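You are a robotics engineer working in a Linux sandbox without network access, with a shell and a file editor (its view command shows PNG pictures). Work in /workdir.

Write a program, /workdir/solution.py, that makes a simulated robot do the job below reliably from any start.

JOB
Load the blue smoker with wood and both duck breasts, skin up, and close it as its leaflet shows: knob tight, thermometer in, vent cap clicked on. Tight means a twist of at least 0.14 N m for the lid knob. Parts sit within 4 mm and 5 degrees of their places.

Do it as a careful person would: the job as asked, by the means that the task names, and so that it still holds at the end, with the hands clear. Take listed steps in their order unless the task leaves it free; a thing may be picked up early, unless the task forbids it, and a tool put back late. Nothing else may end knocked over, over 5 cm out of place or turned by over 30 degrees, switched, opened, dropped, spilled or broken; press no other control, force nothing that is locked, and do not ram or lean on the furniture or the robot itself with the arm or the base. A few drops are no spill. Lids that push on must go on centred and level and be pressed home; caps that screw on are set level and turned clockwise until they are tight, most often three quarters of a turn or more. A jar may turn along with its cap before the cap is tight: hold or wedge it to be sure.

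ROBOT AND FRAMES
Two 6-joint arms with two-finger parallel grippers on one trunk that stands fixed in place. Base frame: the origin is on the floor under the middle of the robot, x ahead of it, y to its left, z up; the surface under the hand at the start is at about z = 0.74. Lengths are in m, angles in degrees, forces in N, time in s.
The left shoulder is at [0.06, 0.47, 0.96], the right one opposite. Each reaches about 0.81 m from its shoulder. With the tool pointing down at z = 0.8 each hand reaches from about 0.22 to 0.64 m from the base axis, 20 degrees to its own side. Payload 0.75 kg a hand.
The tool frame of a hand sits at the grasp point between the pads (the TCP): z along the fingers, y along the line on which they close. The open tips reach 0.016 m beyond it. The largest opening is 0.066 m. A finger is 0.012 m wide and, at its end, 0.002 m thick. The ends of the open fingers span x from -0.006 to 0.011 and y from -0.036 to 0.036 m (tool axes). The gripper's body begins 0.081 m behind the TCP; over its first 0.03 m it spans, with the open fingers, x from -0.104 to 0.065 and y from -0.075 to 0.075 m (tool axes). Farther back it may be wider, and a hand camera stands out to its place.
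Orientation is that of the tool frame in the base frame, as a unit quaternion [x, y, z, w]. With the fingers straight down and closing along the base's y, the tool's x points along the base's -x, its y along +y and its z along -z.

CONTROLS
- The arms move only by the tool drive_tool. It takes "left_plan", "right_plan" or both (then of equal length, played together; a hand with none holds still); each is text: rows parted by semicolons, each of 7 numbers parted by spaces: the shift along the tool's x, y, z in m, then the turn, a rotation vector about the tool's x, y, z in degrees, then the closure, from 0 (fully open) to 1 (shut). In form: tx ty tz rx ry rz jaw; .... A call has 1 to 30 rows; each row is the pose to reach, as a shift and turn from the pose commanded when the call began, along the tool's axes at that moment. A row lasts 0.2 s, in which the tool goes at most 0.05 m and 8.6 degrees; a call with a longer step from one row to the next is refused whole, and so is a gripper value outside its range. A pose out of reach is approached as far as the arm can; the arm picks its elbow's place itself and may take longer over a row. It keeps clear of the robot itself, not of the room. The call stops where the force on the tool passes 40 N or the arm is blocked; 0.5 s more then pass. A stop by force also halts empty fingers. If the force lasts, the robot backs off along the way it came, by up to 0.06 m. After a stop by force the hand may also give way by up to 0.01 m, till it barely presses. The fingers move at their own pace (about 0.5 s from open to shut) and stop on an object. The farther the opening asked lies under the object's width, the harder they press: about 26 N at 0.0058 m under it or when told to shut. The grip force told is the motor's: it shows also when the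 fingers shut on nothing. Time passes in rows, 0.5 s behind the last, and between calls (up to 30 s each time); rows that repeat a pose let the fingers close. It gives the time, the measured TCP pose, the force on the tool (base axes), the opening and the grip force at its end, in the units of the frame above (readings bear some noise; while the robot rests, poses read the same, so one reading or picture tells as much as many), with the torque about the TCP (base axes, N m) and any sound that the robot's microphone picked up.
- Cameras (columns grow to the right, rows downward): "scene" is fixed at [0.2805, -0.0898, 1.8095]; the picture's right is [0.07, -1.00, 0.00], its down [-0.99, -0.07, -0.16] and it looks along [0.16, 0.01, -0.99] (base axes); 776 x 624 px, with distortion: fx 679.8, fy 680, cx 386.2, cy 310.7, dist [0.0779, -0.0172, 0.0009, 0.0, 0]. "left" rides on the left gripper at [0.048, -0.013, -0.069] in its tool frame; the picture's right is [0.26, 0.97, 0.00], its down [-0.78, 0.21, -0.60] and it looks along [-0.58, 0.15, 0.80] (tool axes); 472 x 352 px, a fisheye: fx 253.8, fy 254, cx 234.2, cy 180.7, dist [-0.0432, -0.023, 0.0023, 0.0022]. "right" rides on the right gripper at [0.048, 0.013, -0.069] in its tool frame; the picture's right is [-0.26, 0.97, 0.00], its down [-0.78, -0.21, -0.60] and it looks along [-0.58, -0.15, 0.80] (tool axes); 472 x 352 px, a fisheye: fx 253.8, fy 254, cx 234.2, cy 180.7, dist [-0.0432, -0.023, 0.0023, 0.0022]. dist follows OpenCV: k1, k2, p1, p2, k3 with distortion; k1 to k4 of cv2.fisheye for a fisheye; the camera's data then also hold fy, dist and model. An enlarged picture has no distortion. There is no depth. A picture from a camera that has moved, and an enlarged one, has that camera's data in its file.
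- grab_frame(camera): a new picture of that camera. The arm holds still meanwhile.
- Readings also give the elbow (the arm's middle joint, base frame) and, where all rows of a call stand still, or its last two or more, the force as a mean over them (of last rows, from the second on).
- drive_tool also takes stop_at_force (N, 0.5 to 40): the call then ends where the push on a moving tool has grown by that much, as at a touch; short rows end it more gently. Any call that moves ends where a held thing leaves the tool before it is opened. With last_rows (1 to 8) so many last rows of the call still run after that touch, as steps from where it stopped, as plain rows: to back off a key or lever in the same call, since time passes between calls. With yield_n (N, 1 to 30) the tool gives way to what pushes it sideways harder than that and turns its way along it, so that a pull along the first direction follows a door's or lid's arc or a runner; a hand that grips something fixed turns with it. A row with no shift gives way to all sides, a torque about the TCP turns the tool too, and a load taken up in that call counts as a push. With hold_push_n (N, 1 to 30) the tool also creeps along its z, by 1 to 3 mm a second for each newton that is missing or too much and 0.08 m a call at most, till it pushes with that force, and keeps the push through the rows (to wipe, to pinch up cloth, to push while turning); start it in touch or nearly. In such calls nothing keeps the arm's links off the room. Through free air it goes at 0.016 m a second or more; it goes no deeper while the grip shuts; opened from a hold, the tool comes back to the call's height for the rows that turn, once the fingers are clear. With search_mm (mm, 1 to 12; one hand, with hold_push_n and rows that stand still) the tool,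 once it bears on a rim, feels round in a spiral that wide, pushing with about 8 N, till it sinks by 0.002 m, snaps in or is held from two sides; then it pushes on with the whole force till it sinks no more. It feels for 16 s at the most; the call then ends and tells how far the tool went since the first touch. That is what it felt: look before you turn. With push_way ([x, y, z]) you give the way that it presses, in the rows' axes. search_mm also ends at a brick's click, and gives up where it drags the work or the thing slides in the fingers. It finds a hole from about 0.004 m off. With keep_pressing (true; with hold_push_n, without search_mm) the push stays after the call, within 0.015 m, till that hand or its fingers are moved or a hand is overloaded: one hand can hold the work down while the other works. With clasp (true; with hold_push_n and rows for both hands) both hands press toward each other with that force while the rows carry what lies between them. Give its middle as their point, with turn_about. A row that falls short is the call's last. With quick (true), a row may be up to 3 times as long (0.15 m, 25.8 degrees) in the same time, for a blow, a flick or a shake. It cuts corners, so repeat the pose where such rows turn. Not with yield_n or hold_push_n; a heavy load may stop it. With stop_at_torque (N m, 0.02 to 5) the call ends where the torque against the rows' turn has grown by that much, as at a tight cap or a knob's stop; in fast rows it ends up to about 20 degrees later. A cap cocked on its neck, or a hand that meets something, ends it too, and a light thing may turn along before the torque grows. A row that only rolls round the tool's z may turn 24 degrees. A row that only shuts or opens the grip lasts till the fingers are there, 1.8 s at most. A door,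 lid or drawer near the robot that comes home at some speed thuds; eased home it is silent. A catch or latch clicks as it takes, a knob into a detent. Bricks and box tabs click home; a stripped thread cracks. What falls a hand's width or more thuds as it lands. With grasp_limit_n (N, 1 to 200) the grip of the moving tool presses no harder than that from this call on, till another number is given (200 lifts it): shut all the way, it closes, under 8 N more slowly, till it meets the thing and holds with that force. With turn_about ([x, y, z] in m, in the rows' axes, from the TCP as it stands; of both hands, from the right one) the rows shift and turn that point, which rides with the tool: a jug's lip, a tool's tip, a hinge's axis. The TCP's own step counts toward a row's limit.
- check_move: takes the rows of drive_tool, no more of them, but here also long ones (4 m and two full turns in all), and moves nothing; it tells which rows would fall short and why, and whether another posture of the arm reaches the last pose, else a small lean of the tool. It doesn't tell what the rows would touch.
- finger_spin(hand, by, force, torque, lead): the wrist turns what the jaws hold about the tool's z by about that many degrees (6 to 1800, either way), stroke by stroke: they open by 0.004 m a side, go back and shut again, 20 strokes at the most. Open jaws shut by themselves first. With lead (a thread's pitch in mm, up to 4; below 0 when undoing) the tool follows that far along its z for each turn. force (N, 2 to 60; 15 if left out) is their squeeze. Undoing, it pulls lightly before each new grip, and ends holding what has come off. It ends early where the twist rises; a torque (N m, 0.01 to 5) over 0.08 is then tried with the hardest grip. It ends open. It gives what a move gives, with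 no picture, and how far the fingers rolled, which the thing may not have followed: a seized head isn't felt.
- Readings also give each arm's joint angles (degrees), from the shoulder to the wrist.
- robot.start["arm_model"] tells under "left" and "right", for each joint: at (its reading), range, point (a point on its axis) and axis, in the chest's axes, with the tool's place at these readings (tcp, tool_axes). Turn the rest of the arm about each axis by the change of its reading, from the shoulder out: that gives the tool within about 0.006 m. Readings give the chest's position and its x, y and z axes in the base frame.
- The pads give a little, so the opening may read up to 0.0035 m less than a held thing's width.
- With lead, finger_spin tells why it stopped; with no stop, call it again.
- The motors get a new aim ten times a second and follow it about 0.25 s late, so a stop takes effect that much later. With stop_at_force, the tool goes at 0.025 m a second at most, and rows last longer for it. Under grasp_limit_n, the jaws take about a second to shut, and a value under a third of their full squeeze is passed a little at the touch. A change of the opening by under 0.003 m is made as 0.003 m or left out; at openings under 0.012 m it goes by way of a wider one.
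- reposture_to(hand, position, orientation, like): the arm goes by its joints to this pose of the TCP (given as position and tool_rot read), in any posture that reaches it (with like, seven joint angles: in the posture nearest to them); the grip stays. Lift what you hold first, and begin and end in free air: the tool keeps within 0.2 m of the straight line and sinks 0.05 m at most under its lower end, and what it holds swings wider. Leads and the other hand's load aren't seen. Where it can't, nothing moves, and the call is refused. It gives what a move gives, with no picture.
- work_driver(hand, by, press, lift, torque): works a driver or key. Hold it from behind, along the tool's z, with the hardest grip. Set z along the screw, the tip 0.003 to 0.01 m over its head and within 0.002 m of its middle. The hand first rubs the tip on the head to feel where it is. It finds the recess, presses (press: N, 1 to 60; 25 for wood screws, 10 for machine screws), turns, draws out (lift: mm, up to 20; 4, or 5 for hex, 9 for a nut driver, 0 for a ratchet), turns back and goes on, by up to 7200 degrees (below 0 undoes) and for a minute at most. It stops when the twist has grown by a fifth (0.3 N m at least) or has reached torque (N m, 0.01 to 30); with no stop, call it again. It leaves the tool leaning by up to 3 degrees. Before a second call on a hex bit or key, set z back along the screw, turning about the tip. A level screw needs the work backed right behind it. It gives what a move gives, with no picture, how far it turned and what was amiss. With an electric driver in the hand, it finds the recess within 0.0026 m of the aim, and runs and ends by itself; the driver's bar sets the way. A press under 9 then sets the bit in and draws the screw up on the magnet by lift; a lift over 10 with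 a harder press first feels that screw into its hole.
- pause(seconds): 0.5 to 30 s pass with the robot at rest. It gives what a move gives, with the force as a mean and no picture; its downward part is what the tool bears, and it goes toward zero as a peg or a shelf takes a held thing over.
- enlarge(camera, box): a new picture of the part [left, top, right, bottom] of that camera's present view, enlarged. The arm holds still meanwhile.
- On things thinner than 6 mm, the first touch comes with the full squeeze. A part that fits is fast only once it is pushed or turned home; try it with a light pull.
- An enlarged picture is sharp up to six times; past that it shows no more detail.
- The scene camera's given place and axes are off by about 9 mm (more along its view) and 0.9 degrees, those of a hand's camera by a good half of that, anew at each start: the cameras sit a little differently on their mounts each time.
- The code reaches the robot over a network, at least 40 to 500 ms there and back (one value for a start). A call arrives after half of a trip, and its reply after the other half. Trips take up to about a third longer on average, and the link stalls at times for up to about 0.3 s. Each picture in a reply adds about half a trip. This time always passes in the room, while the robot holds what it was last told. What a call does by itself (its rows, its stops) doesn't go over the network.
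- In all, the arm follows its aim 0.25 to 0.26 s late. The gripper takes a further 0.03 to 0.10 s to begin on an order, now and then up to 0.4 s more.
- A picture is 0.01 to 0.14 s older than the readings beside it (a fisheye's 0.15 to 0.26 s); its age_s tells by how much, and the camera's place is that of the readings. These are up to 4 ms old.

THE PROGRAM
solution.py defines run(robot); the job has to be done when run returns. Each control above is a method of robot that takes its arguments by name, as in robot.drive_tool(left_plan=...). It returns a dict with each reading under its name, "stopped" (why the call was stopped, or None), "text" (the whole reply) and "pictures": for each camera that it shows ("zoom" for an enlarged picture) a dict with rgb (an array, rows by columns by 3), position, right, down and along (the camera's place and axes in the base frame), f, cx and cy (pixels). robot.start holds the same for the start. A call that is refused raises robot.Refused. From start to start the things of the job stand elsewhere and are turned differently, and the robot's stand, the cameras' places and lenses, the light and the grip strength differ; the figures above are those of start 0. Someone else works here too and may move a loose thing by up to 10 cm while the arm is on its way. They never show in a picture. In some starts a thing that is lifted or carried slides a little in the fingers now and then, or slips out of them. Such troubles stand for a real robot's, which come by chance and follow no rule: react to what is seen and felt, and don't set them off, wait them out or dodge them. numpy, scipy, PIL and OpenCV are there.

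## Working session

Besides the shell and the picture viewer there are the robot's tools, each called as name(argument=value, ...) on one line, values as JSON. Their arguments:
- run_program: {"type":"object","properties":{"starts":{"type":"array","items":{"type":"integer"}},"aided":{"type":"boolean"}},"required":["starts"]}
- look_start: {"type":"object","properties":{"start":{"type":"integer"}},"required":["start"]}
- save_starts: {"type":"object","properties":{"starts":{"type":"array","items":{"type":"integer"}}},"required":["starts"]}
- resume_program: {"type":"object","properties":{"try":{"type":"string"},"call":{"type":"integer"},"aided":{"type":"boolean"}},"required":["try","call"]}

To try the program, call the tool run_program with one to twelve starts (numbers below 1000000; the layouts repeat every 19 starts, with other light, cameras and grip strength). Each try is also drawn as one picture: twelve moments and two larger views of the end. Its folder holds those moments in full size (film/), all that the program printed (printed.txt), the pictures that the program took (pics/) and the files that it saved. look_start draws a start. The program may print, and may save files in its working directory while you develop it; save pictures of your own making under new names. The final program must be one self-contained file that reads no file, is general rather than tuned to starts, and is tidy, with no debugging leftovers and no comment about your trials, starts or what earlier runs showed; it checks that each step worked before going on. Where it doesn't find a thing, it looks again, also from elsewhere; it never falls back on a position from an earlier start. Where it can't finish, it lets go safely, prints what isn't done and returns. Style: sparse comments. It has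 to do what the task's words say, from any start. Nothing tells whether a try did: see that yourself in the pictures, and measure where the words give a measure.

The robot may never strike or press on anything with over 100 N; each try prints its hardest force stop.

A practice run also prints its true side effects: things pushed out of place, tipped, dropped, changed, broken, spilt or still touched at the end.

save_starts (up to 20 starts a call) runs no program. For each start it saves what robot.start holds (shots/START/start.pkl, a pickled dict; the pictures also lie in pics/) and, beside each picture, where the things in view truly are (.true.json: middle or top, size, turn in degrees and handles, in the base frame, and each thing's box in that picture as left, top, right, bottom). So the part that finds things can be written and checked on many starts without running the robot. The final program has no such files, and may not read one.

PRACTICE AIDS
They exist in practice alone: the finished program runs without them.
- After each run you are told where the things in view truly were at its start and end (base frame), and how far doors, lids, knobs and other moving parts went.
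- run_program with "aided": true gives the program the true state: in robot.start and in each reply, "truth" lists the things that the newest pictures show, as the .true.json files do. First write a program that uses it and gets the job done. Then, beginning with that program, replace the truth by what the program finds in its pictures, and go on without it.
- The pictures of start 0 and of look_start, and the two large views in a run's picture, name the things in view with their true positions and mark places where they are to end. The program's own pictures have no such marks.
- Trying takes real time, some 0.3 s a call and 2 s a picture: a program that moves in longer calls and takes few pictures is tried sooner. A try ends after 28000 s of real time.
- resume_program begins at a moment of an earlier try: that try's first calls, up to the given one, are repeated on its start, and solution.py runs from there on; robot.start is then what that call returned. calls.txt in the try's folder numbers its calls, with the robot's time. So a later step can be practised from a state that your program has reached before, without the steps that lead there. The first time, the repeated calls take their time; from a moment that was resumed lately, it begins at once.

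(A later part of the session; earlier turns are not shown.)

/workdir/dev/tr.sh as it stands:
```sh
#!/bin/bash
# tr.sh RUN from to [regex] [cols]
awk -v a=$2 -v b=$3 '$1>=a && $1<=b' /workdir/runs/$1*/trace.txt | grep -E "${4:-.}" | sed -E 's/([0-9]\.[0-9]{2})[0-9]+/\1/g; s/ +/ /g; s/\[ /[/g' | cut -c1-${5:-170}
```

```bash
cd /workdir/dev; ./tr.sh 034_start32 443 470 "GRASP|AUDIT guard|look|fit guard|SURVEY|FIND|   as|zoom|!!!" 150 | head -70
```

```text
448 SURVEY #139
448 FIND guard area [(0.78, array([300., 2.]), 0), (0.27, array([354., 42.]), 0), (0.26, array([288., 74.]), 0), (0.24, array([344., 126.]), 0)]
449 zoom #140
449 fit guard ok 0.51 84 [-2.9 -1.6 0.1 -0.4 -3.3 1.6] sd [7.7 7.7 4.6 7. 7. 3.3]
449 as 0 [300. 2. 760.3] None False 0.47 -> [297.1 0.4 760.2] 3
449 fit guard ok 0.65 95 [-4.5 2. -2.8 -0. -2.3 1.8] sd [7.7 7.7 4.6 7. 7. 3.3]
449 as 0 [306.1 3.6 740. ] None False 0.61 -> [301.4 5.5 737.8] 2
449 fit guard BAD 0.36 62 [3.3 -0.9 -0.8 5.1 -0.6 2.1] sd [7.7 7.7 4.6 7. 7. 3.3]
449 as 14 [301.6 2.4 778.8] None False -0.04 -> [301.6 2.4 778.8] 14
450 zoom #141
450 fit guard BAD 0.12 15 [1.1 -2.9 -0.2 4.4 2.8 -0.8] sd [7.7 7.7 4.6 7. 7. 3.3]
450 as 0 [359.9 43.9 743.2] None False -0.04 -> [359.9 43.9 743.2] 0
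450 fit guard BAD 0.12 13 [-1.3 -2.7 -0.5 5.2 2.7 -2.3] sd [7.7 7.7 4.6 7. 7. 3.3]
450 as 0 [361. 44.2 740. ] None False -0.04 -> [361. 44.2 740. ] 0
450 fit guard BAD 0.11 15 [-9.4 -2.8 -0.1 1.7 -3.3 0.6] sd [7.7 7.7 4.6 7. 7. 3.3]
450 as 0 [358.7 43.5 802.2] None False -0.04 -> [358.7 43.5 802.2] 0
451 zoom #142
451 fit guard BAD 0.09 11 [-1.3 -13.2 -0.2 6.9 -1.4 -2.6] sd [7.7 7.7 4.6 7. 7. 3.3]
451 as 0 [293.9 76.7 740. ] None False -0.04 -> [293.9 76.7 740. ] 0
451 fit guard BAD 0.09 11 [-1.3 -13.2 -0.2 6.9 -1.4 -2.6] sd [7.7 7.7 4.6 7. 7. 3.3]
451 as 0 [293.9 76.7 740. ] None False -0.04 -> [293.9 76.7 740. ] 0
451 fit guard BAD 0.15 24 [-4.2 -6.1 -1.2 -0.6 -1.7 1.6] sd [7.7 7.7 4.6 7. 7. 3.3]
451 as 20 [292.5 76. 799.8] None False -0.04 -> [292.5 76. 799.8] 20
452 zoom #143
452 fit guard BAD 0.1 12 [-4. -4.1 -0.5 1.1 -2.1 -0.2] sd [7.7 7.7 4.6 7. 7. 3.3]
452 as 0 [348. 128. 748.5] None False -0.04 -> [348. 128. 748.5] 0
452 fit guard BAD 0.11 15 [-3.3 -4.5 -0.1 2.3 -4. -0. ] sd [7.7 7.7 4.6 7. 7. 3.3]
452 as 0 [350.8 129.5 740. ] None False -0.04 -> [350.8 129.5 740. ] 0
452 fit guard ok 0.43 70 [-15.4 12.7 -3.5 2.8 -14.7 -9.3] sd [7.7 7.7 4.6 7. 7. 3.3]
452 as 11 [347.7 127.9 791.3] None False 0.39 -> [332.1 140.5 788.4] 16
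452 FIND guard area [(0.77, array([306., 4.]), 0), (0.28, array([362., 42.]), 0), (0.27, array([246., -30.]), 0), (0.25, array([252., 52.]), 0)]
453 zoom #144
453 fit guard ok 0.49 80 [-2.7 -2.2 -0.1 -0.9 -3.5 1.6] sd [7.7 7.7 4.6 7. 7. 3.3]
453 as 0 [299.9 2.4 760.3] None False 0.45 -> [297.2 0.2 760.2] 4
453 fit guard ok 0.61 91 [-4.2 0.2 -1.1 -3. -2.9 1.7] sd [7.7 7.7 4.6 7. 7. 3.3]
453 as 0 [306. 4. 740.] None False 0.57 -> [301.7 4.2 739.1] 4
453 fit guard ok 0.56 100 [3.4 -6.7 -0.2 -5.6 2.4 -0.6] sd [7.7 7.7 4.6 7. 7. 3.3]
453 as 14 [301.4 2.8 778.8] None False 0.52 -> [304.8 -3.9 778.6] 13
454 zoom #145
454 fit guard BAD 0.11 14 [0.3 -2.4 -0.2 1.4 1.8 1. ] sd [7.7 7.7 4.6 7. 7. 3.3]
454 as 0 [360.9 41.7 743.2] None False -0.04 -> [360.9 41.7 743.2] 0
454 fit guard BAD 0.14 18 [-0.4 -1.8 0.1 1.4 -0.5 -0.1] sd [7.7 7.7 4.6 7. 7. 3.3]
454 as 0 [362. 42. 740.] None False -0.04 -> [362. 42. 740.] 0
454 fit guard BAD 0.12 18 [-14.7 -0.8 -1.6 2.7 -5.2 0.9] sd [7.7 7.7 4.6 7. 7. 3.3]
454 as 0 [359.7 41.3 802.2] None False -0.04 -> [359.7 41.3 802.2] 0
455 zoom #146
455 fit guard BAD 0.32 52 [-0.6 -3. -0.4 0.1 -4.6 3.4] sd [7.7 7.7 4.6 7. 7. 3.3]
455 as 0 [245.2 -30.2 743.1] None False -0.04 -> [245.2 -30.2 743.1] 0
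455 fit guard BAD 0.28 37 [-2.9 0.2 -0.3 -3.9 -1.3 2.6] sd [7.7 7.7 4.6 7. 7. 3.3]
455 as 0 [246. -30. 740.] None False -0.04 -> [246. -30. 740.] 0
455 fit guard BAD 0.25 38 [-6.9 -10.3 -1.4 -0.9 -4.7 3.3] sd [7.7 7.7 4.6 7. 7. 3.3]
455 as 0 [244.3 -30.4 802.1] None False -0.04 -> [244.3 -30.4 802.1] 0
456 zoom #147
456 fit guard ok 0.41 55 [-7.6 -7.3 -0. 2. -2.3 -8. ] sd [7.7 7.7 4.6 7. 7. 3.3]
456 as 0 [251.2 51.7 743. ] None False 0.37 -> [243.6 44.4 742.8] 3
456 fit guard ok 0.42 55 [-7.6 -7.4 -0.3 2.2 -2.5 -8. ] sd [7.7 7.7 4.6 7. 7. 3.3]
456 as 0 [252. 52. 740.] None False 0.38 -> [244.4 44.6 739.6] 3
456 fit guard BAD 0.34 51 [-9.8 -7.5 -1. 9.1 -8.2 -6.3] sd [7.7 7.7 4.6 7. 7. 3.3]
456 as 27 [250.3 51.3 794. ] None False -0.04 -> [250.3 51.3 794. ] 27
456 AUDIT guard vs world err [-4.3 -1.5 -26.7] yaw -0.2 tilt est 2.3 true 23 
456 fit guard BAD 0.66 109 [-0. -0. 0.6 0.1 0. 0. ] sd [1.4 0.8 3.4 1.3 1.2 0.2]
457 zoom #148
457 GRASP guard right (90, 0, 10) [301.4 5.5 737.8]
460 look right #149 at [304.5 8. 918.4] q [64. 38.4 59.6 -1.7 77.5 66.5]
460 fit guard BAD 0.38 46 [-2.1 -2. 7. -1.6 0.4 -0.1] sd [1.4 0.9 2.8 1.3 1.2 0.3]
462 look right #150 at [303.2 7.1 839.8] q [64. 43.2 66.5 -1.7 66.3 66.9]
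462 fit guard ok 0.45 41 [-2.1 -1.3 4.5 -1.3 1.4 0.5] sd [1.4 1. 2.7 1.3 1.2 0.5]
462 fit guard ok 0.4 36 [-0.2 -2.7 1.6 -0.3 -0.3 1.6] sd [4.8 4.7 3.4 1.4 1.3 4.1]
464 look right #151 at [302.3 9.5 816.2] q [63.9 46.1 65.7 -1. 65.1 65.7]
464 fit guard BAD 0.08 7 [0.1 0.3 -0.1 -0.1 0. -0.1] sd [0.9 0.8 1.1 0.8 0.6 0.5]
```

```bash
cd /workdir; ls; wc -l src/*.py; ls dev | head -100
```

```text
dev
pics
runs
shots
solution.py
src
start0
   175 src/a_geometry.py
   123 src/b_camera.py
   196 src/c_models.py
   120 src/d_belief.py
   220 src/e_arm.py
   196 src/f_world.py
   337 src/g_survey.py
   142 src/h_plan.py
   250 src/i_hands.py
   367 src/k_job.py
     4 src/z_run.py
  2130 total
a1.py
a2.py
a3.py
a4.py
arm0.py
arm1.py
b1.py
b2.py
b3.py
b4.py
b5.py
b6.py
b7.py
b8.py
b9.py
ba.py
base.py
bench.py
bf.py
bt.py
build.sh
c1.py
c2.py
c3.py
cal.py
cal0.pkl
cal_3.pkl
cal_8.pkl
cams.pkl
crops.py
devpre.py
dims.py
dry.py
dry_0.txt
dry_10.txt
dry_15.txt
dry_5.txt
e1.py
e2.py
e3.py
e4.py
e5.py
ed.py
f1.py
f2.py
f3.py
g1.py
g2.py
g3.py
g4.py
geo.py
kin0.py
lay.py
leaf.py
lib.py
m0.png
m1.png
m2.png
m3.png
m3.py
m4.py
main_a.py
main_b.py
main_d.py
main_k.py
mk.sh
mont.py
mount.pkl
o1.txt
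o2.txt
ov.py
panT.pkl
rep.sh
s1.py
sets.pkl
sheet.py
st.py
sv.py
t1.py
t10.py
t11.py
t12.py
t13.py
t14.py
t15.py
t2.py
t20.py
t21.py
t22.py
t3.py
t4.py
t5.py
t6.py
t7.py
t8.py
t9.py
tr.sh
v.png
v1.png
vis0.py
```

```bash
cd /workdir/src; cat a_geometry.py b_camera.py
```

```text
"""Loads and closes the duck smoker. Lengths are in mm, angles in degrees."""
import itertools
import re
from contextlib import suppress
from functools import lru_cache

import cv2
import numpy as np
from numpy.linalg import inv, norm
from scipy.ndimage import median_filter
from scipy.spatial import ConvexHull
from scipy.spatial.transform import Rotation

EX, EY, EZ = np.eye(3)
TABLE = 740.0
DOWN = np.diag([-1.0, 1.0, -1.0])


class Trouble(Exception):
    """A step did not work out."""


# ---------------------------------------------------------------- geometry

def turn(vector):
    return cv2.Rodrigues(np.radians(np.asarray(vector, float)))[0]


def turn_of(R):
    return np.degrees(Rotation.from_matrix(R[:3, :3]).as_rotvec())


def rx(angle):
    c, s = np.cos(np.radians(angle)), np.sin(np.radians(angle))
    return np.array([[1, 0, 0], [0, c, -s], [0, s, c]])


def ry(angle):
    c, s = np.cos(np.radians(angle)), np.sin(np.radians(angle))
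    return np.array([[c, 0, s], [0, 1, 0], [-s, 0, c]])


def rz(angle):
    c, s = np.cos(np.radians(angle)), np.sin(np.radians(angle))
    return np.array([[c, -s, 0], [s, c, 0], [0, 0, 1]])


def wrap(angle, period=360):
    return (angle + period / 2) % period - period / 2


def unit(v):
    return v / (norm(v, axis=-1, keepdims=True) + 1e-12)


def pose(position=(0, 0, 0), R=np.eye(3)):
    T = np.eye(4)
    T[:3, :3], T[:3, 3] = R, position
    return T


def flat(x, y, yaw, z=TABLE):
    return pose([x, y, z], rz(yaw))


def yaw_of(T):
    return np.degrees(np.arctan2(T[1, 0] - T[0, 1], T[0, 0] + T[1, 1]))


def tilt_of(T):
    return np.degrees(np.arccos(np.clip(T[2, 2], -1, 1)))


def is_tipped(T):
    return tilt_of(T) > 45


def apply(T, points):
    return np.asarray(points, float) @ T[:3, :3].T + T[:3, 3]


def nudge(T, step):
    return pose(T[:3, 3] + step[:3], turn(step[3:]) @ T[:3, :3])


def between(A, B):
    return np.r_[B[:3, 3] - A[:3, 3], turn_of(B[:3, :3] @ A[:3, :3].T)]


def raised(T, height):
    return pose(T[:3, 3] + height * EZ, T[:3, :3])


def at_height(T, z):
    return raised(T, z - T[2, 3])


def creases_of(hull):
    """The ends of a hull's edges, the faces on their two sides and the cosine between these."""
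    face, slot = np.nonzero(hull.neighbors > np.arange(len(hull.neighbors))[:, None])
    faces = face, hull.neighbors[face, slot]
    ends = [hull.points[hull.simplices[face, (slot + k) % 3]] for k in (1, 2)]
    return ends, faces, (hull.equations[faces[0], :3] * hull.equations[faces[1], :3]).sum(1)


class Solid:
    """The convex hull of some corners."""

    def __init__(self, corners):
        self.corners = np.array(corners, float)
        self.hull = ConvexHull(self.corners)
        self.planes = np.unique(self.hull.equations.round(4), axis=0)

    def wire(self):
        ends, _, cosine = creases_of(self.hull)
        return np.vstack([np.linspace(a, b, int(norm(b - a) / 6) + 2) for a, b, c in zip(*ends, cosine) if c < 0.999])

    def gap(self, points):
        return (points @ self.planes[:, :3].T + self.planes[:, 3]).max(-1)

    def crossing(self, eye, points, grow):
        """Where the rays to the points enter (1 is the point itself); inf if they miss."""
        height = self.planes[:, :3] @ eye + self.planes[:, 3] - grow
        rate = (points - eye) @ self.planes[:, :3].T + 1e-9
        t = -height / rate
        enter, leave = np.where(rate < 0, t, 0).max(1), np.where(rate > 0, t, np.inf).min(1)
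        return np.where(enter < leave, enter, np.inf)


class Body:
    """A rigid shape made of solids."""

    def __init__(self, solids):
        self.solids = solids
        self.wire = np.unique(np.vstack([solid.wire() for solid in solids]).round(1), axis=0)
        self.low, self.high = self.wire.min(0), self.wire.max(0)
        self.middle, self.radius = (self.low + self.high) / 2, norm(self.high - self.low) / 2

    def lowest(self, T):
        return (self.wire @ T[2, :3]).min() + T[2, 3]

    def lying(self, R, x, y, z):
        """The pose turned by R with the middle over a point and the lowest corner at height z."""
        return pose(np.r_[[x, y] - (R @ self.middle)[:2], z - self.lowest(pose(R=R))], R)

    def gap_to(self, points, far):
        points = points[((points > self.low - far) & (points < self.high + far)).all(1)]
        return min([far] + [solid.gap(points).min() for solid in self.solids if len(points)])

    def gap(self, T, other, U, far=30):
        """About the distance between this body at T and another at U, up to far."""
        into = inv(U) @ T
        if norm(apply(into, self.middle) - other.middle) > self.radius + other.radius + far:
            return far
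        return min(other.gap_to(apply(into, self.wire), far), self.gap_to(apply(inv(into), other.wire), far))


def heights(points, layout):
    """The height of the topmost surface over some points of the table; layout lists (body, pose)."""
    eye, points = np.r_[points[0, :2], 1e5], np.c_[points[:, :2], np.full(len(points), TABLE)]
    hits = [solid.crossing(apply(inv(T), eye), apply(inv(T), points), 0) for body, T in layout for solid in body.solids]
    return eye[2] + np.minimum(1, np.min(hits, 0)) * (TABLE - eye[2])


def box(xs, ys, zs):
    return Solid(list(itertools.product(xs, ys, zs)))


def slab(a, b, z0, z1):
    return box((-a, a), (-b, b), (z0, z1))


def drum(r, z0, z1, y=0):
    return Solid([rz(a) @ [r, 0, z] + y * EY for a in range(0, 360, 30) for z in (z0, z1)])


# ---------------------------------------------------------------- pictures

def sample(image, pixels, mode=cv2.INTER_LINEAR):
    pixels = pixels.astype("f4")
    return cv2.remap(image, pixels[..., 0], pixels[..., 1], mode, borderMode=cv2.BORDER_CONSTANT)


class Shot:
    """A picture as brightness, blueness and greenness, with its lens and place."""

    def __init__(self, data):
        self.lens = data
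        u, _, v = np.linalg.svd(np.c_[data["right"], data["down"], data["along"]])
        self.T = pose(np.array(data["position"]) * 1000, u @ v)
        self.size = np.array(data["rgb"].shape[1::-1])
        r, g, b = np.moveaxis(cv2.GaussianBlur(data["rgb"].astype("f4"), (0, 0), 0.7), 2, 0)
        total = r + g + b + 30
        self.tones = np.dstack([np.log(total) / 2, 1.5 * (b - r) / total, (2 * g - r - b) / total])
        self.free = np.pad(np.ones(self.size[::-1] - 6, "u1"), 3)
        self.fisheye = data.get("model") == "fisheye"
        if self.fisheye:
            y, x = np.mgrid[:self.size[1], :self.size[0]]
            radius = np.hypot(x - data["cx"], y - data["cy"]).astype(int)
            lit = np.bincount(radius.ravel(), total.ravel() > 100) / np.maximum(1, np.bincount(radius.ravel()))
            self.free[radius > np.nonzero(lit > 0.15)[0].max(initial=200) - 8] = 0

    def project(self, points):
        lens = self.lens
        x, y, z = np.moveaxis((np.asarray(points, float) - self.T[:3, 3]) @ self.T[:3, :3], -1, 0)
        if self.fisheye:
            r = np.hypot(x, y) + 1e-9
            t, k = np.arctan2(r, z), lens["dist"]
            q = np.minimum(t * t, 2)
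            gain = t * (1 + q * (k[0] + q * (k[1] + q * (k[2] + q * k[3])))) / r
            a, b = x * gain, y * gain
        else:
            a, b = x / np.maximum(z, 1), y / np.maximum(z, 1)
            if "dist" in lens:
                q, k = np.minimum(a * a + b * b, 2), lens["dist"]
                gain = 1 + q * (k[0] + q * (k[1] + q * k[4]))
                a, b = (a * gain + 2 * k[2] * a * b + k[3] * (q + 2 * a * a),
                        b * gain + k[2] * (q + 2 * b * b) + 2 * k[3] * a * b)
        return np.stack([lens["f"] * a + lens["cx"], lens.get("fy", lens["f"]) * b + lens["cy"]], -1)

    def hide(self, T, solid, margin):
        """Masks the pixels that a solid covers, with a margin in mm."""
        corners = apply(T, solid.corners)
        cloud = (corners[:, None] + corners[None]).reshape(-1, 3) / 2
        depth = (cloud - self.T[:3, 3]) @ self.T[:3, 2]
        if (depth > 5).sum() < 3:
            return
        hull = cv2.convexHull(np.clip(self.project(cloud[depth > 5]), -5000, 5000).astype("i4"))
        reach = margin * self.lens["f"] / max(60, norm(corners.mean(0) - self.T[:3, 3]))
        cv2.fillConvexPoly(self.free, hull, 0)
        cv2.polylines(self.free, [hull], True, 0, int(2 * reach) + 1)


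def fit_edges(shot, edges_at, T0, spread, rounds=3):
    """Fits a model's edges to a picture, starting from T0 with the covariance spread.

    Returns the step from T0, its information matrix, and the share and number of edge points matched.
    """
    rng = np.random.default_rng(0)
    root = np.linalg.cholesky(spread + 1e-8 * np.eye(6))
    z, doubt = np.zeros(6), np.eye(6) * 1.5
    for stage in range(rounds + 2):
        T = nudge(T0, root @ z)
        edges = edges_at(T)
        points = apply(T, edges[:, :3])
        u = shot.project(points)
        seen = sample(shot.free, np.r_[u, [[0, 0]]][None], cv2.INTER_NEAREST)[0, :-1] > 0
        if seen.sum() < 8:
            return np.zeros(6), np.zeros((6, 6)), 0.0, 0
        edges, points, u = edges[seen], points[seen], u[seen]
        tangent = unit(shot.project(points + 0.1 * edges[:, 3:6] @ T[:3, :3].T) - u)
        normal = np.c_[-tangent[:, 1], tangent[:, 0]]
        normal *= np.sign(((shot.project(points + 0.1 * edges[:, 6:9] @ T[:3, :3].T) - u) * normal).sum(1))[:, None]
        J = np.stack([((shot.project(apply(nudge(T, d / 100), edges[:, :3])) - u) * normal).sum(1) * 100
                      for d in np.eye(6)], 1)
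        A, index = J @ root, np.arange(len(u))
        reach = np.clip(1.5 * np.sqrt(((A @ doubt) * A).sum(1)), 3, 10)[:, None, None] * np.linspace(-1, 1, 7)[:, None]
        weight = edges[:, 12] * sample(shot.free, u[:, None] + normal[:, None] * reach, cv2.INTER_NEAREST).all(1) + 1e-6
        searching = stage < rounds
        pitch = max(0.5, np.sqrt(np.mean(((A @ doubt) * A).sum(1))) / 8) if searching else 0.5
        half = 28 if searching else 10
        offsets = np.arange(-half - 2, half + 3) * pitch
        lines = u[:, None] + normal[:, None] * offsets[:, None]
        profile = sample(cv2.GaussianBlur(shot.tones, (0, 0), min(pitch, 12)) if pitch > 0.8 else shot.tones, lines)
        slope, cue = profile[:, 4:] - profile[:, :-4], edges[:, None, 9:12]
        free = sample(shot.free, lines, cv2.INTER_NEAREST)
        free, size = free[:, 4:] * free[:, :-4], norm(slope, axis=2)
        response = size * np.where(cue.any(2), 0.1 + np.maximum((unit(slope) * cue).sum(2), 0) ** 2, 1) * free
        if searching:
            score = np.where(free > 0, response / (response + 0.15), 0.15) * weight[:, None]
            score = cv2.GaussianBlur(score.astype("f4"), (7, 1), 1.2, sigmaY=0.01)
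            crowd = rng.standard_normal((3000, 6)) @ np.linalg.cholesky(doubt).T
            for _ in range(5):
                bins = np.clip(np.rint(crowd @ A.T / pitch).astype(int) + half, 0, 2 * half)
                merit = score[index, bins].sum(1) / weight.sum() - 0.004 * ((crowd + z) ** 2).sum(1)
                best = crowd[np.argsort(-merit)[:60]]
                scatter = np.linalg.cholesky(np.cov(best.T) * 0.3 + doubt * 1e-5)
                crowd = np.r_[best, best[rng.integers(0, 60, 900)] + rng.standard_normal((900, 6)) @ scatter.T]
            z = z + best[0]
            doubt = inv(inv(doubt) + A.T @ A / len(A) * 6 / max(2 * pitch, 1.2) ** 2)
            continue
        k = np.clip((response * np.exp(-0.08 * offsets[2:-2] ** 2)).argmax(1), 1, 2 * half - 1)
        for _ in range(2):
            rises = [response[index, k + s] > response[index, k] for s in (1, -1)]
            k = np.clip(k + rises[0] - rises[1], 1, 2 * half - 1)
        left, peak, right = (response[index, k + s] for s in (-1, 0, 1))
        shift = (k - half + np.clip((right - left) / (4 * peak - 2 * left - 2 * right + 1e-6), -1, 1)) * pitch
        trust, step = weight * peak ** 2 / (peak ** 2 + 0.04 ** 2), np.zeros(6)
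        slack = max(0.7, 0.25 * shot.lens["f"] / norm(T[:3, 3] - shot.T[:3, 3]))
        for _ in range(8):
            miss = (shift - A @ step) / slack
            w = trust / (1 + miss ** 2) ** 2 / (2 * slack) ** 2
            step = np.linalg.solve(A.T @ (A * w[:, None]) + np.eye(6), A.T @ (w * shift) - z)
        z = z + step
    matched = trust * (abs(miss) < 1.7)
    DBG.append((shot, u + normal * (A @ step)[:, None], matched / weight))  # DEV
    return root @ z, J.T @ (J * w[:, None]), matched.sum() / weight.sum(), int((matched > weight / 2).sum())
```

```bash
cd /workdir/src; cat c_models.py
```

```text
# ---------------------------------------------------------------- shapes of the things
# A thing's frame is at the middle of its foot. An edge row holds a point, its tangent, the way
# inward, the change of tone expected on going inward (or zeros) and a weight.

WOOD, BLUE, STEEL, BLACK = (0, -0.26, 0), (-0.15, 0.44, 0.06), (0, 0, 0), (-0.45, 0, 0)
WHITE, RED, SKIN, WIRE = (0.15, -0.03, 0), (-0.1, -0.74, -0.5), (0.05, -0.25, -0.05), (0.3, 0, 0)
ANY, DARKER, LIGHTER = (0, 0, 0), (-1, 0, 0), (1, 0, 0)


def edge_rows(points, tangents, inward, cue, weight):
    parts = (tangents, inward, cue)
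    return np.c_[points, np.hstack([np.broadcast_to(p, points.shape) for p in parts]), np.full(len(points), weight)]


def line(a, b, inward, cue=ANY, weight=1.0, count=20):
    return edge_rows(np.linspace(a, b, count), unit(np.subtract(b, a)), inward, cue, weight)


def ring(centre, radius, cue, weight=1.0, count=24):
    out = np.array([rz(a)[:, 0] for a in np.arange(count) * 360 / count])
    return edge_rows(centre + radius * out, np.cross(EZ, out), -out, cue, weight)


class Outline:
    """The rim, and the sharp edges inside it, of a convex shape as seen from a point."""

    def __init__(self, corners, tone, count, weight=1.0, creases=0.0):
        hull = ConvexHull(corners)
        self.corners, self.tone, self.count, self.weight, self.creases = corners, tone, count, weight, creases
        self.middle, self.planes = hull.points[hull.vertices].mean(0), hull.equations
        self.ends, self.faces, cosine = creases_of(hull)
        self.sharp = cosine < 0.5

    def edges(self, eye):
        front = self.planes[:, :3] @ eye + self.planes[:, 3] > 0
        one, other = front[self.faces[0]], front[self.faces[1]]
        rim = one != other
        use = rim | (one & other & self.sharp & (self.creases > 0))
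        a, b, rim = self.ends[0][use], self.ends[1][use], rim[use]
        if not len(a):
            return np.zeros((0, 13))
        length = norm(unit(a - eye) - unit(b - eye), axis=1)
        total = np.cumsum(length)
        at = (np.arange(self.count) + 0.5) / self.count * total[-1]
        k = np.searchsorted(total, at)
        points = b[k] + (a[k] - b[k]) * ((total[k] - at) / length[k])[:, None]
        rows = edge_rows(points, unit(b[k] - a[k]), unit(self.middle - points), ANY, self.weight)
        rows[rim[k], 9:12] = np.nan
        rows[~rim[k], 12] *= self.creases
        return rows


def lathe(profile, y=0):
    return np.array([rz(a) @ [r, 0, z] + y * EY for a in range(0, 360, 9) for r, z in profile])


def stack(levels, corner=0.0):
    """Corners of rounded rectangles given as half length, half width and height."""
    return np.array([np.r_[np.sign(rz(a)[:2, 0]) * [x - corner, y - corner], z] + corner * rz(a)[:, 0]
                     for a in np.add.outer([0, 90, 180, 270], [1, 45, 89]).ravel() for x, y, z in levels])


def breast(profile, power=2.7):
    t = np.radians(np.arange(0, 360, 7.5))
    x, y = (np.sign(v) * abs(v) ** (2 / power) for v in (np.cos(t), np.sin(t)))
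    return np.vstack([np.c_[x * a, y * b, np.full(len(t), z)] for a, b, z in profile])


class Kind(Body):
    def __init__(self, size, tone, solids, outlines, marks=(), least=0.55):
        super().__init__(solids)
        self.size, self.tone, self.outlines = np.array(size, float), tone, outlines
        self.marks = np.vstack([np.zeros((0, 13)), *marks])
        self.least = least  # the share of its edges that a true match shows


def grid_wires():
    thin, thick = (lathe([(r, -1), (r, 1)])[::3] for r in (0.95, 1.5))
    wires = [Outline((thin * [1, 1, 56])[:, [2, 0, 1]] + [0, 12.07 * k, 2.6], WIRE, 8, 0.3) for k in range(-7, 8) if k]
    for half, far, order in ((54, 97, [2, 0, 1]), (88, 61.9, [0, 2, 1])):
        wires += [Outline((thick * [1, 1, half])[:, order] + np.array([s * far, 1.6, 0])[order], WIRE, 36)
                  for s in (-1, 1)]
    return wires


PAN_WALLS = [part for s in (-1, 1) for part in (box((s * 65, s * 68), (-103, 103), (0, 62)),
                                                box((-68, 68), (s * 100, s * 103), (0, 62)),
                                                box((s * 60, s * 65), (-81, 81), (42, 46.5)))]
RIBS = Body([box((s * 24.5, s * 26.5), (-80, 80), (3, 7)) for s in (-1, 1)])
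COLLAR, GROMMET = -70.1, 83.3
BLOCK = np.array([[s * x * k, s * y * k, z] for x, y in ((15.95, 12.45), (-14.4, 14)) for s in (-1, 1)
                  for k, z in ((0.98, 0.1), (1, 16.8))])
LID_PARTS = [slab(63, 98, 0, 7), slab(67, 102, 7, 39.5), drum(3, 40, 52), drum(8, 40, 52, COLLAR),
             drum(8, 40, 48, GROMMET)]


def lid_kind(*foot):
    return Kind((136, 206, 52), BLUE, LID_PARTS,
                [Outline(stack([*foot, (68, 103, 37.5), (66, 101, 40)], 5.5), BLUE, 140),
                 Outline(lathe([(8, 40), (8, 47), (7, 48)], GROMMET), BLACK, 24),
                 Outline(lathe([(8, 40), (8, 52)], COLLAR), STEEL, 20, 0.6),
                 Outline(lathe([(3, 40), (3, 52)]), STEEL, 12, 0.6)],
                [ring([0, COLLAR, 52], 5.3, DARKER, 0.6, 16)])


CLOSED = lid_kind((66.9, 101.9, -52.4), (68, 103, -48.4))  # on the pan, the two have one outline
KINDS = {
    "pan": Kind((136, 206, 62), BLUE, PAN_WALLS + [slab(66, 101, 0, 3)],
                [Outline(stack([(66.9, 101.9, 2.6), (68, 103, 6.6), (68, 103, 61.2)], 5), BLUE, 160)]),
    "lid": lid_kind((68, 103, 7.2)),
    "guard": Kind((112, 188, 37), STEEL,
                  [slab(55, 93, 0, 26.5), slab(6, 50, 26, 37), box((-56, 56), (91, 94), (26, 30.5)),
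                   box((-56, 56), (-94, -91), (26, 30.5))],
                  [Outline(stack([(56, 94, 26.8), (56, 94, 30)]), STEEL, 120),
                   Outline(stack([(6, 50, 26.5), (6, 50, 35), (4, 48, 37)]), STEEL, 40, 0.7)]),
    "grid": Kind((127, 197, 30), STEEL, [slab(62, 97, 0, 1), slab(20, 1.5, 2, 30)],
                 grid_wires() + [Outline(stack([(19.8, 1.3, 3), (19.8, 1.3, 29.3)]), WOOD, 30, 0.7, 1)], least=0.45),
    "block": Kind((32, 28, 17), WOOD, [Solid(BLOCK)], [Outline(BLOCK, WOOD, 72, creases=1)], least=0.6),
    "duck": Kind((112, 50, 26), SKIN, [Solid(breast([(55, 24, 0), (55, 24, 14), (35, 13, 25)])[::3])],
                 [Outline(breast([(52.6, 22.2, 0), (55.6, 25.2, 6), (55.6, 25.2, 11), (53.2, 22.8, 18.6),
                                  (39.6, 16.2, 24.5)]), SKIN, 80)], least=0.45),
    "knob": Kind((36, 36, 28), BLACK, [drum(17.5, 14, 27.5), drum(10, 0, 14)],
                 [Outline(lathe([(15, 14.1), (16.9, 15.1), (17.7, 17), (17.7, 25), (16.8, 27), (15, 27.8)]), BLACK, 60),
                  Outline(lathe([(10, 0), (10, 14)]), BLACK, 24, 0.7)]),
    "cap": Kind((24, 24, 17), RED, [drum(12, 0, 17)],
                [Outline(lathe([(11.9, 0), (11.9, 15.3), (11.4, 16.4), (10.3, 16.9)]), RED, 50)],
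                [ring([0, 0, -0.2], 8.3, DARKER, count=24)]),
    "thermometer": Kind((36, 36, 53), STEEL, [drum(18, 40, 52.4), drum(2, 0, 40)],
                        [Outline(lathe([(18, 40), (18, 52.4)]), STEEL, 30, 0.4),
                         Outline(lathe([(2, 0), (2, 34)]), STEEL, 24, 0.6)],
                        [ring([0, 0, 52.4], 17.8, LIGHTER, count=48), ring([0, 0, 52.8], 1.7, DARKER, count=10)]),
    "stand": Kind((80, 44, 40), WOOD, [slab(40, 22, 0, 40)],
                  [Outline(stack([(40, 22, 0), (40, 22, 40)]), WOOD, 110, creases=1)]),
    "board": Kind((280, 66, 8), WHITE, [slab(140, 33, 0, 8)],
                  [Outline(stack([(140, 33, 0.5), (140, 33, 7.5)], 2), WHITE, 140)]),
}

# The leaflet's steps: the sort of part, what bears it, and its place along and above that.
SLOTS = [("block", "pan", 56, 3.3), ("block", "pan", 0, 3.3), ("block", "pan", -56, 3.3), ("guard", "pan", 0, 3.3),
         ("grid", "pan", 0, 46.5), ("duck", "pan", 46.6, 49.5), ("duck", "pan", -46.6, 49.5), ("lid", "pan", 0, 55),
         ("knob", "lid", 0, 44), ("cap", "lid", COLLAR, 41.5), ("thermometer", "lid", GROMMET, 14)]

TIP = np.array([2.7, 0, 16])
HAND_BODY = [box((-25, 38), (-75, 75), (-108, -81)), box((-104, -30), (-23, 23), (-140, -92)),
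             box((-30, 32), (-32, 32), (-215, -100)), box((38, 68), (-27, 27), (-92, -65))]
HOUSING = Body(HAND_BODY)
PLATFORM = Body([box((100, 182), (-560, 560), (TABLE, 835))])


def finger_solids(width):
    """The two fingers, each as a blade and a knuckle, in the tool frame."""
    blade = [(-2.1, 0, 16), (7.5, 0, 16), (-2.1, 2.2, 16), (7.5, 2.2, 16),
             (-26, 6, -50), (21, 6, -50), (-26, 30, -50), (21, 30, -50)]
    knuckle = [(x, y, z) for x, z in ((18, -35), (30, -47), (28, -60), (20, -81), (-22, -81), (-27, -50))
               for y in (6, 26 if z > -55 else 38)]
    return [Solid((np.array(part) + width / 2 * EY) * [1, s, 1]) for part in (blade, knuckle) for s in (-1, 1)]


@lru_cache(None)
def hand_body(width):
    return Body(finger_solids(width) + HAND_BODY)


def finger_edges(width):
    rows = []
    for s in (-1, 1):
        y, out = s * (width / 2 + 0.12), s * EY
        inner, outer = np.array([-0.36, s * 0.1, -1]), np.array([0.2, s * 0.43, -1])
        rows += [line([-1, y, 16.1], [5, y, 16.1], out - EZ, DARKER, count=8),
                 line([-2.1, y, 16] + 3 * inner, [-2.1, y, 16] + 50 * inner, out, DARKER, count=24),
                 line([7.5, y + s * 2.15, 16] + 2 * outer, [7.5, y + s * 2.15, 16] + 30 * outer, -EX, DARKER)]
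    return np.vstack(rows)


def visible_edges(kind, T, eye, others):
    """The edges of a thing at T that the eye can see; others lists (kind, pose) of the things around."""
    local = apply(inv(T), eye)
    parts = [outline.edges(local) for outline in kind.outlines]
    tones = np.vstack([np.tile(o.tone, (len(p), 1)) for o, p in zip(kind.outlines, parts)] + [kind.marks[:, :3]])
    rows = np.vstack(parts + [kind.marks])
    behind, nearest = np.tile(np.array(WOOD), (len(rows), 1)), np.full(len(rows), np.inf)
    clear = np.ones(len(rows), bool)
    for other, place in [(kind, T)] + others:
        into = inv(place) @ T
        start, points = apply(into, local), apply(into, rows[:, :3])
        slack = 3 / norm(points - start, axis=1)
        for solid in other.solids:
            t = solid.crossing(start, points, -0.8 if place is T else 0.3)
            clear &= t > 1 - slack
            behind[t < nearest], nearest = other.tone, np.minimum(t, nearest)
    contrast = tones - behind
    rim = np.isnan(rows[:, 9])
    rows[rim, 9:12] = (unit(contrast) * (norm(contrast, axis=1, keepdims=True) > 0.2))[rim]
    return rows[clear]
```

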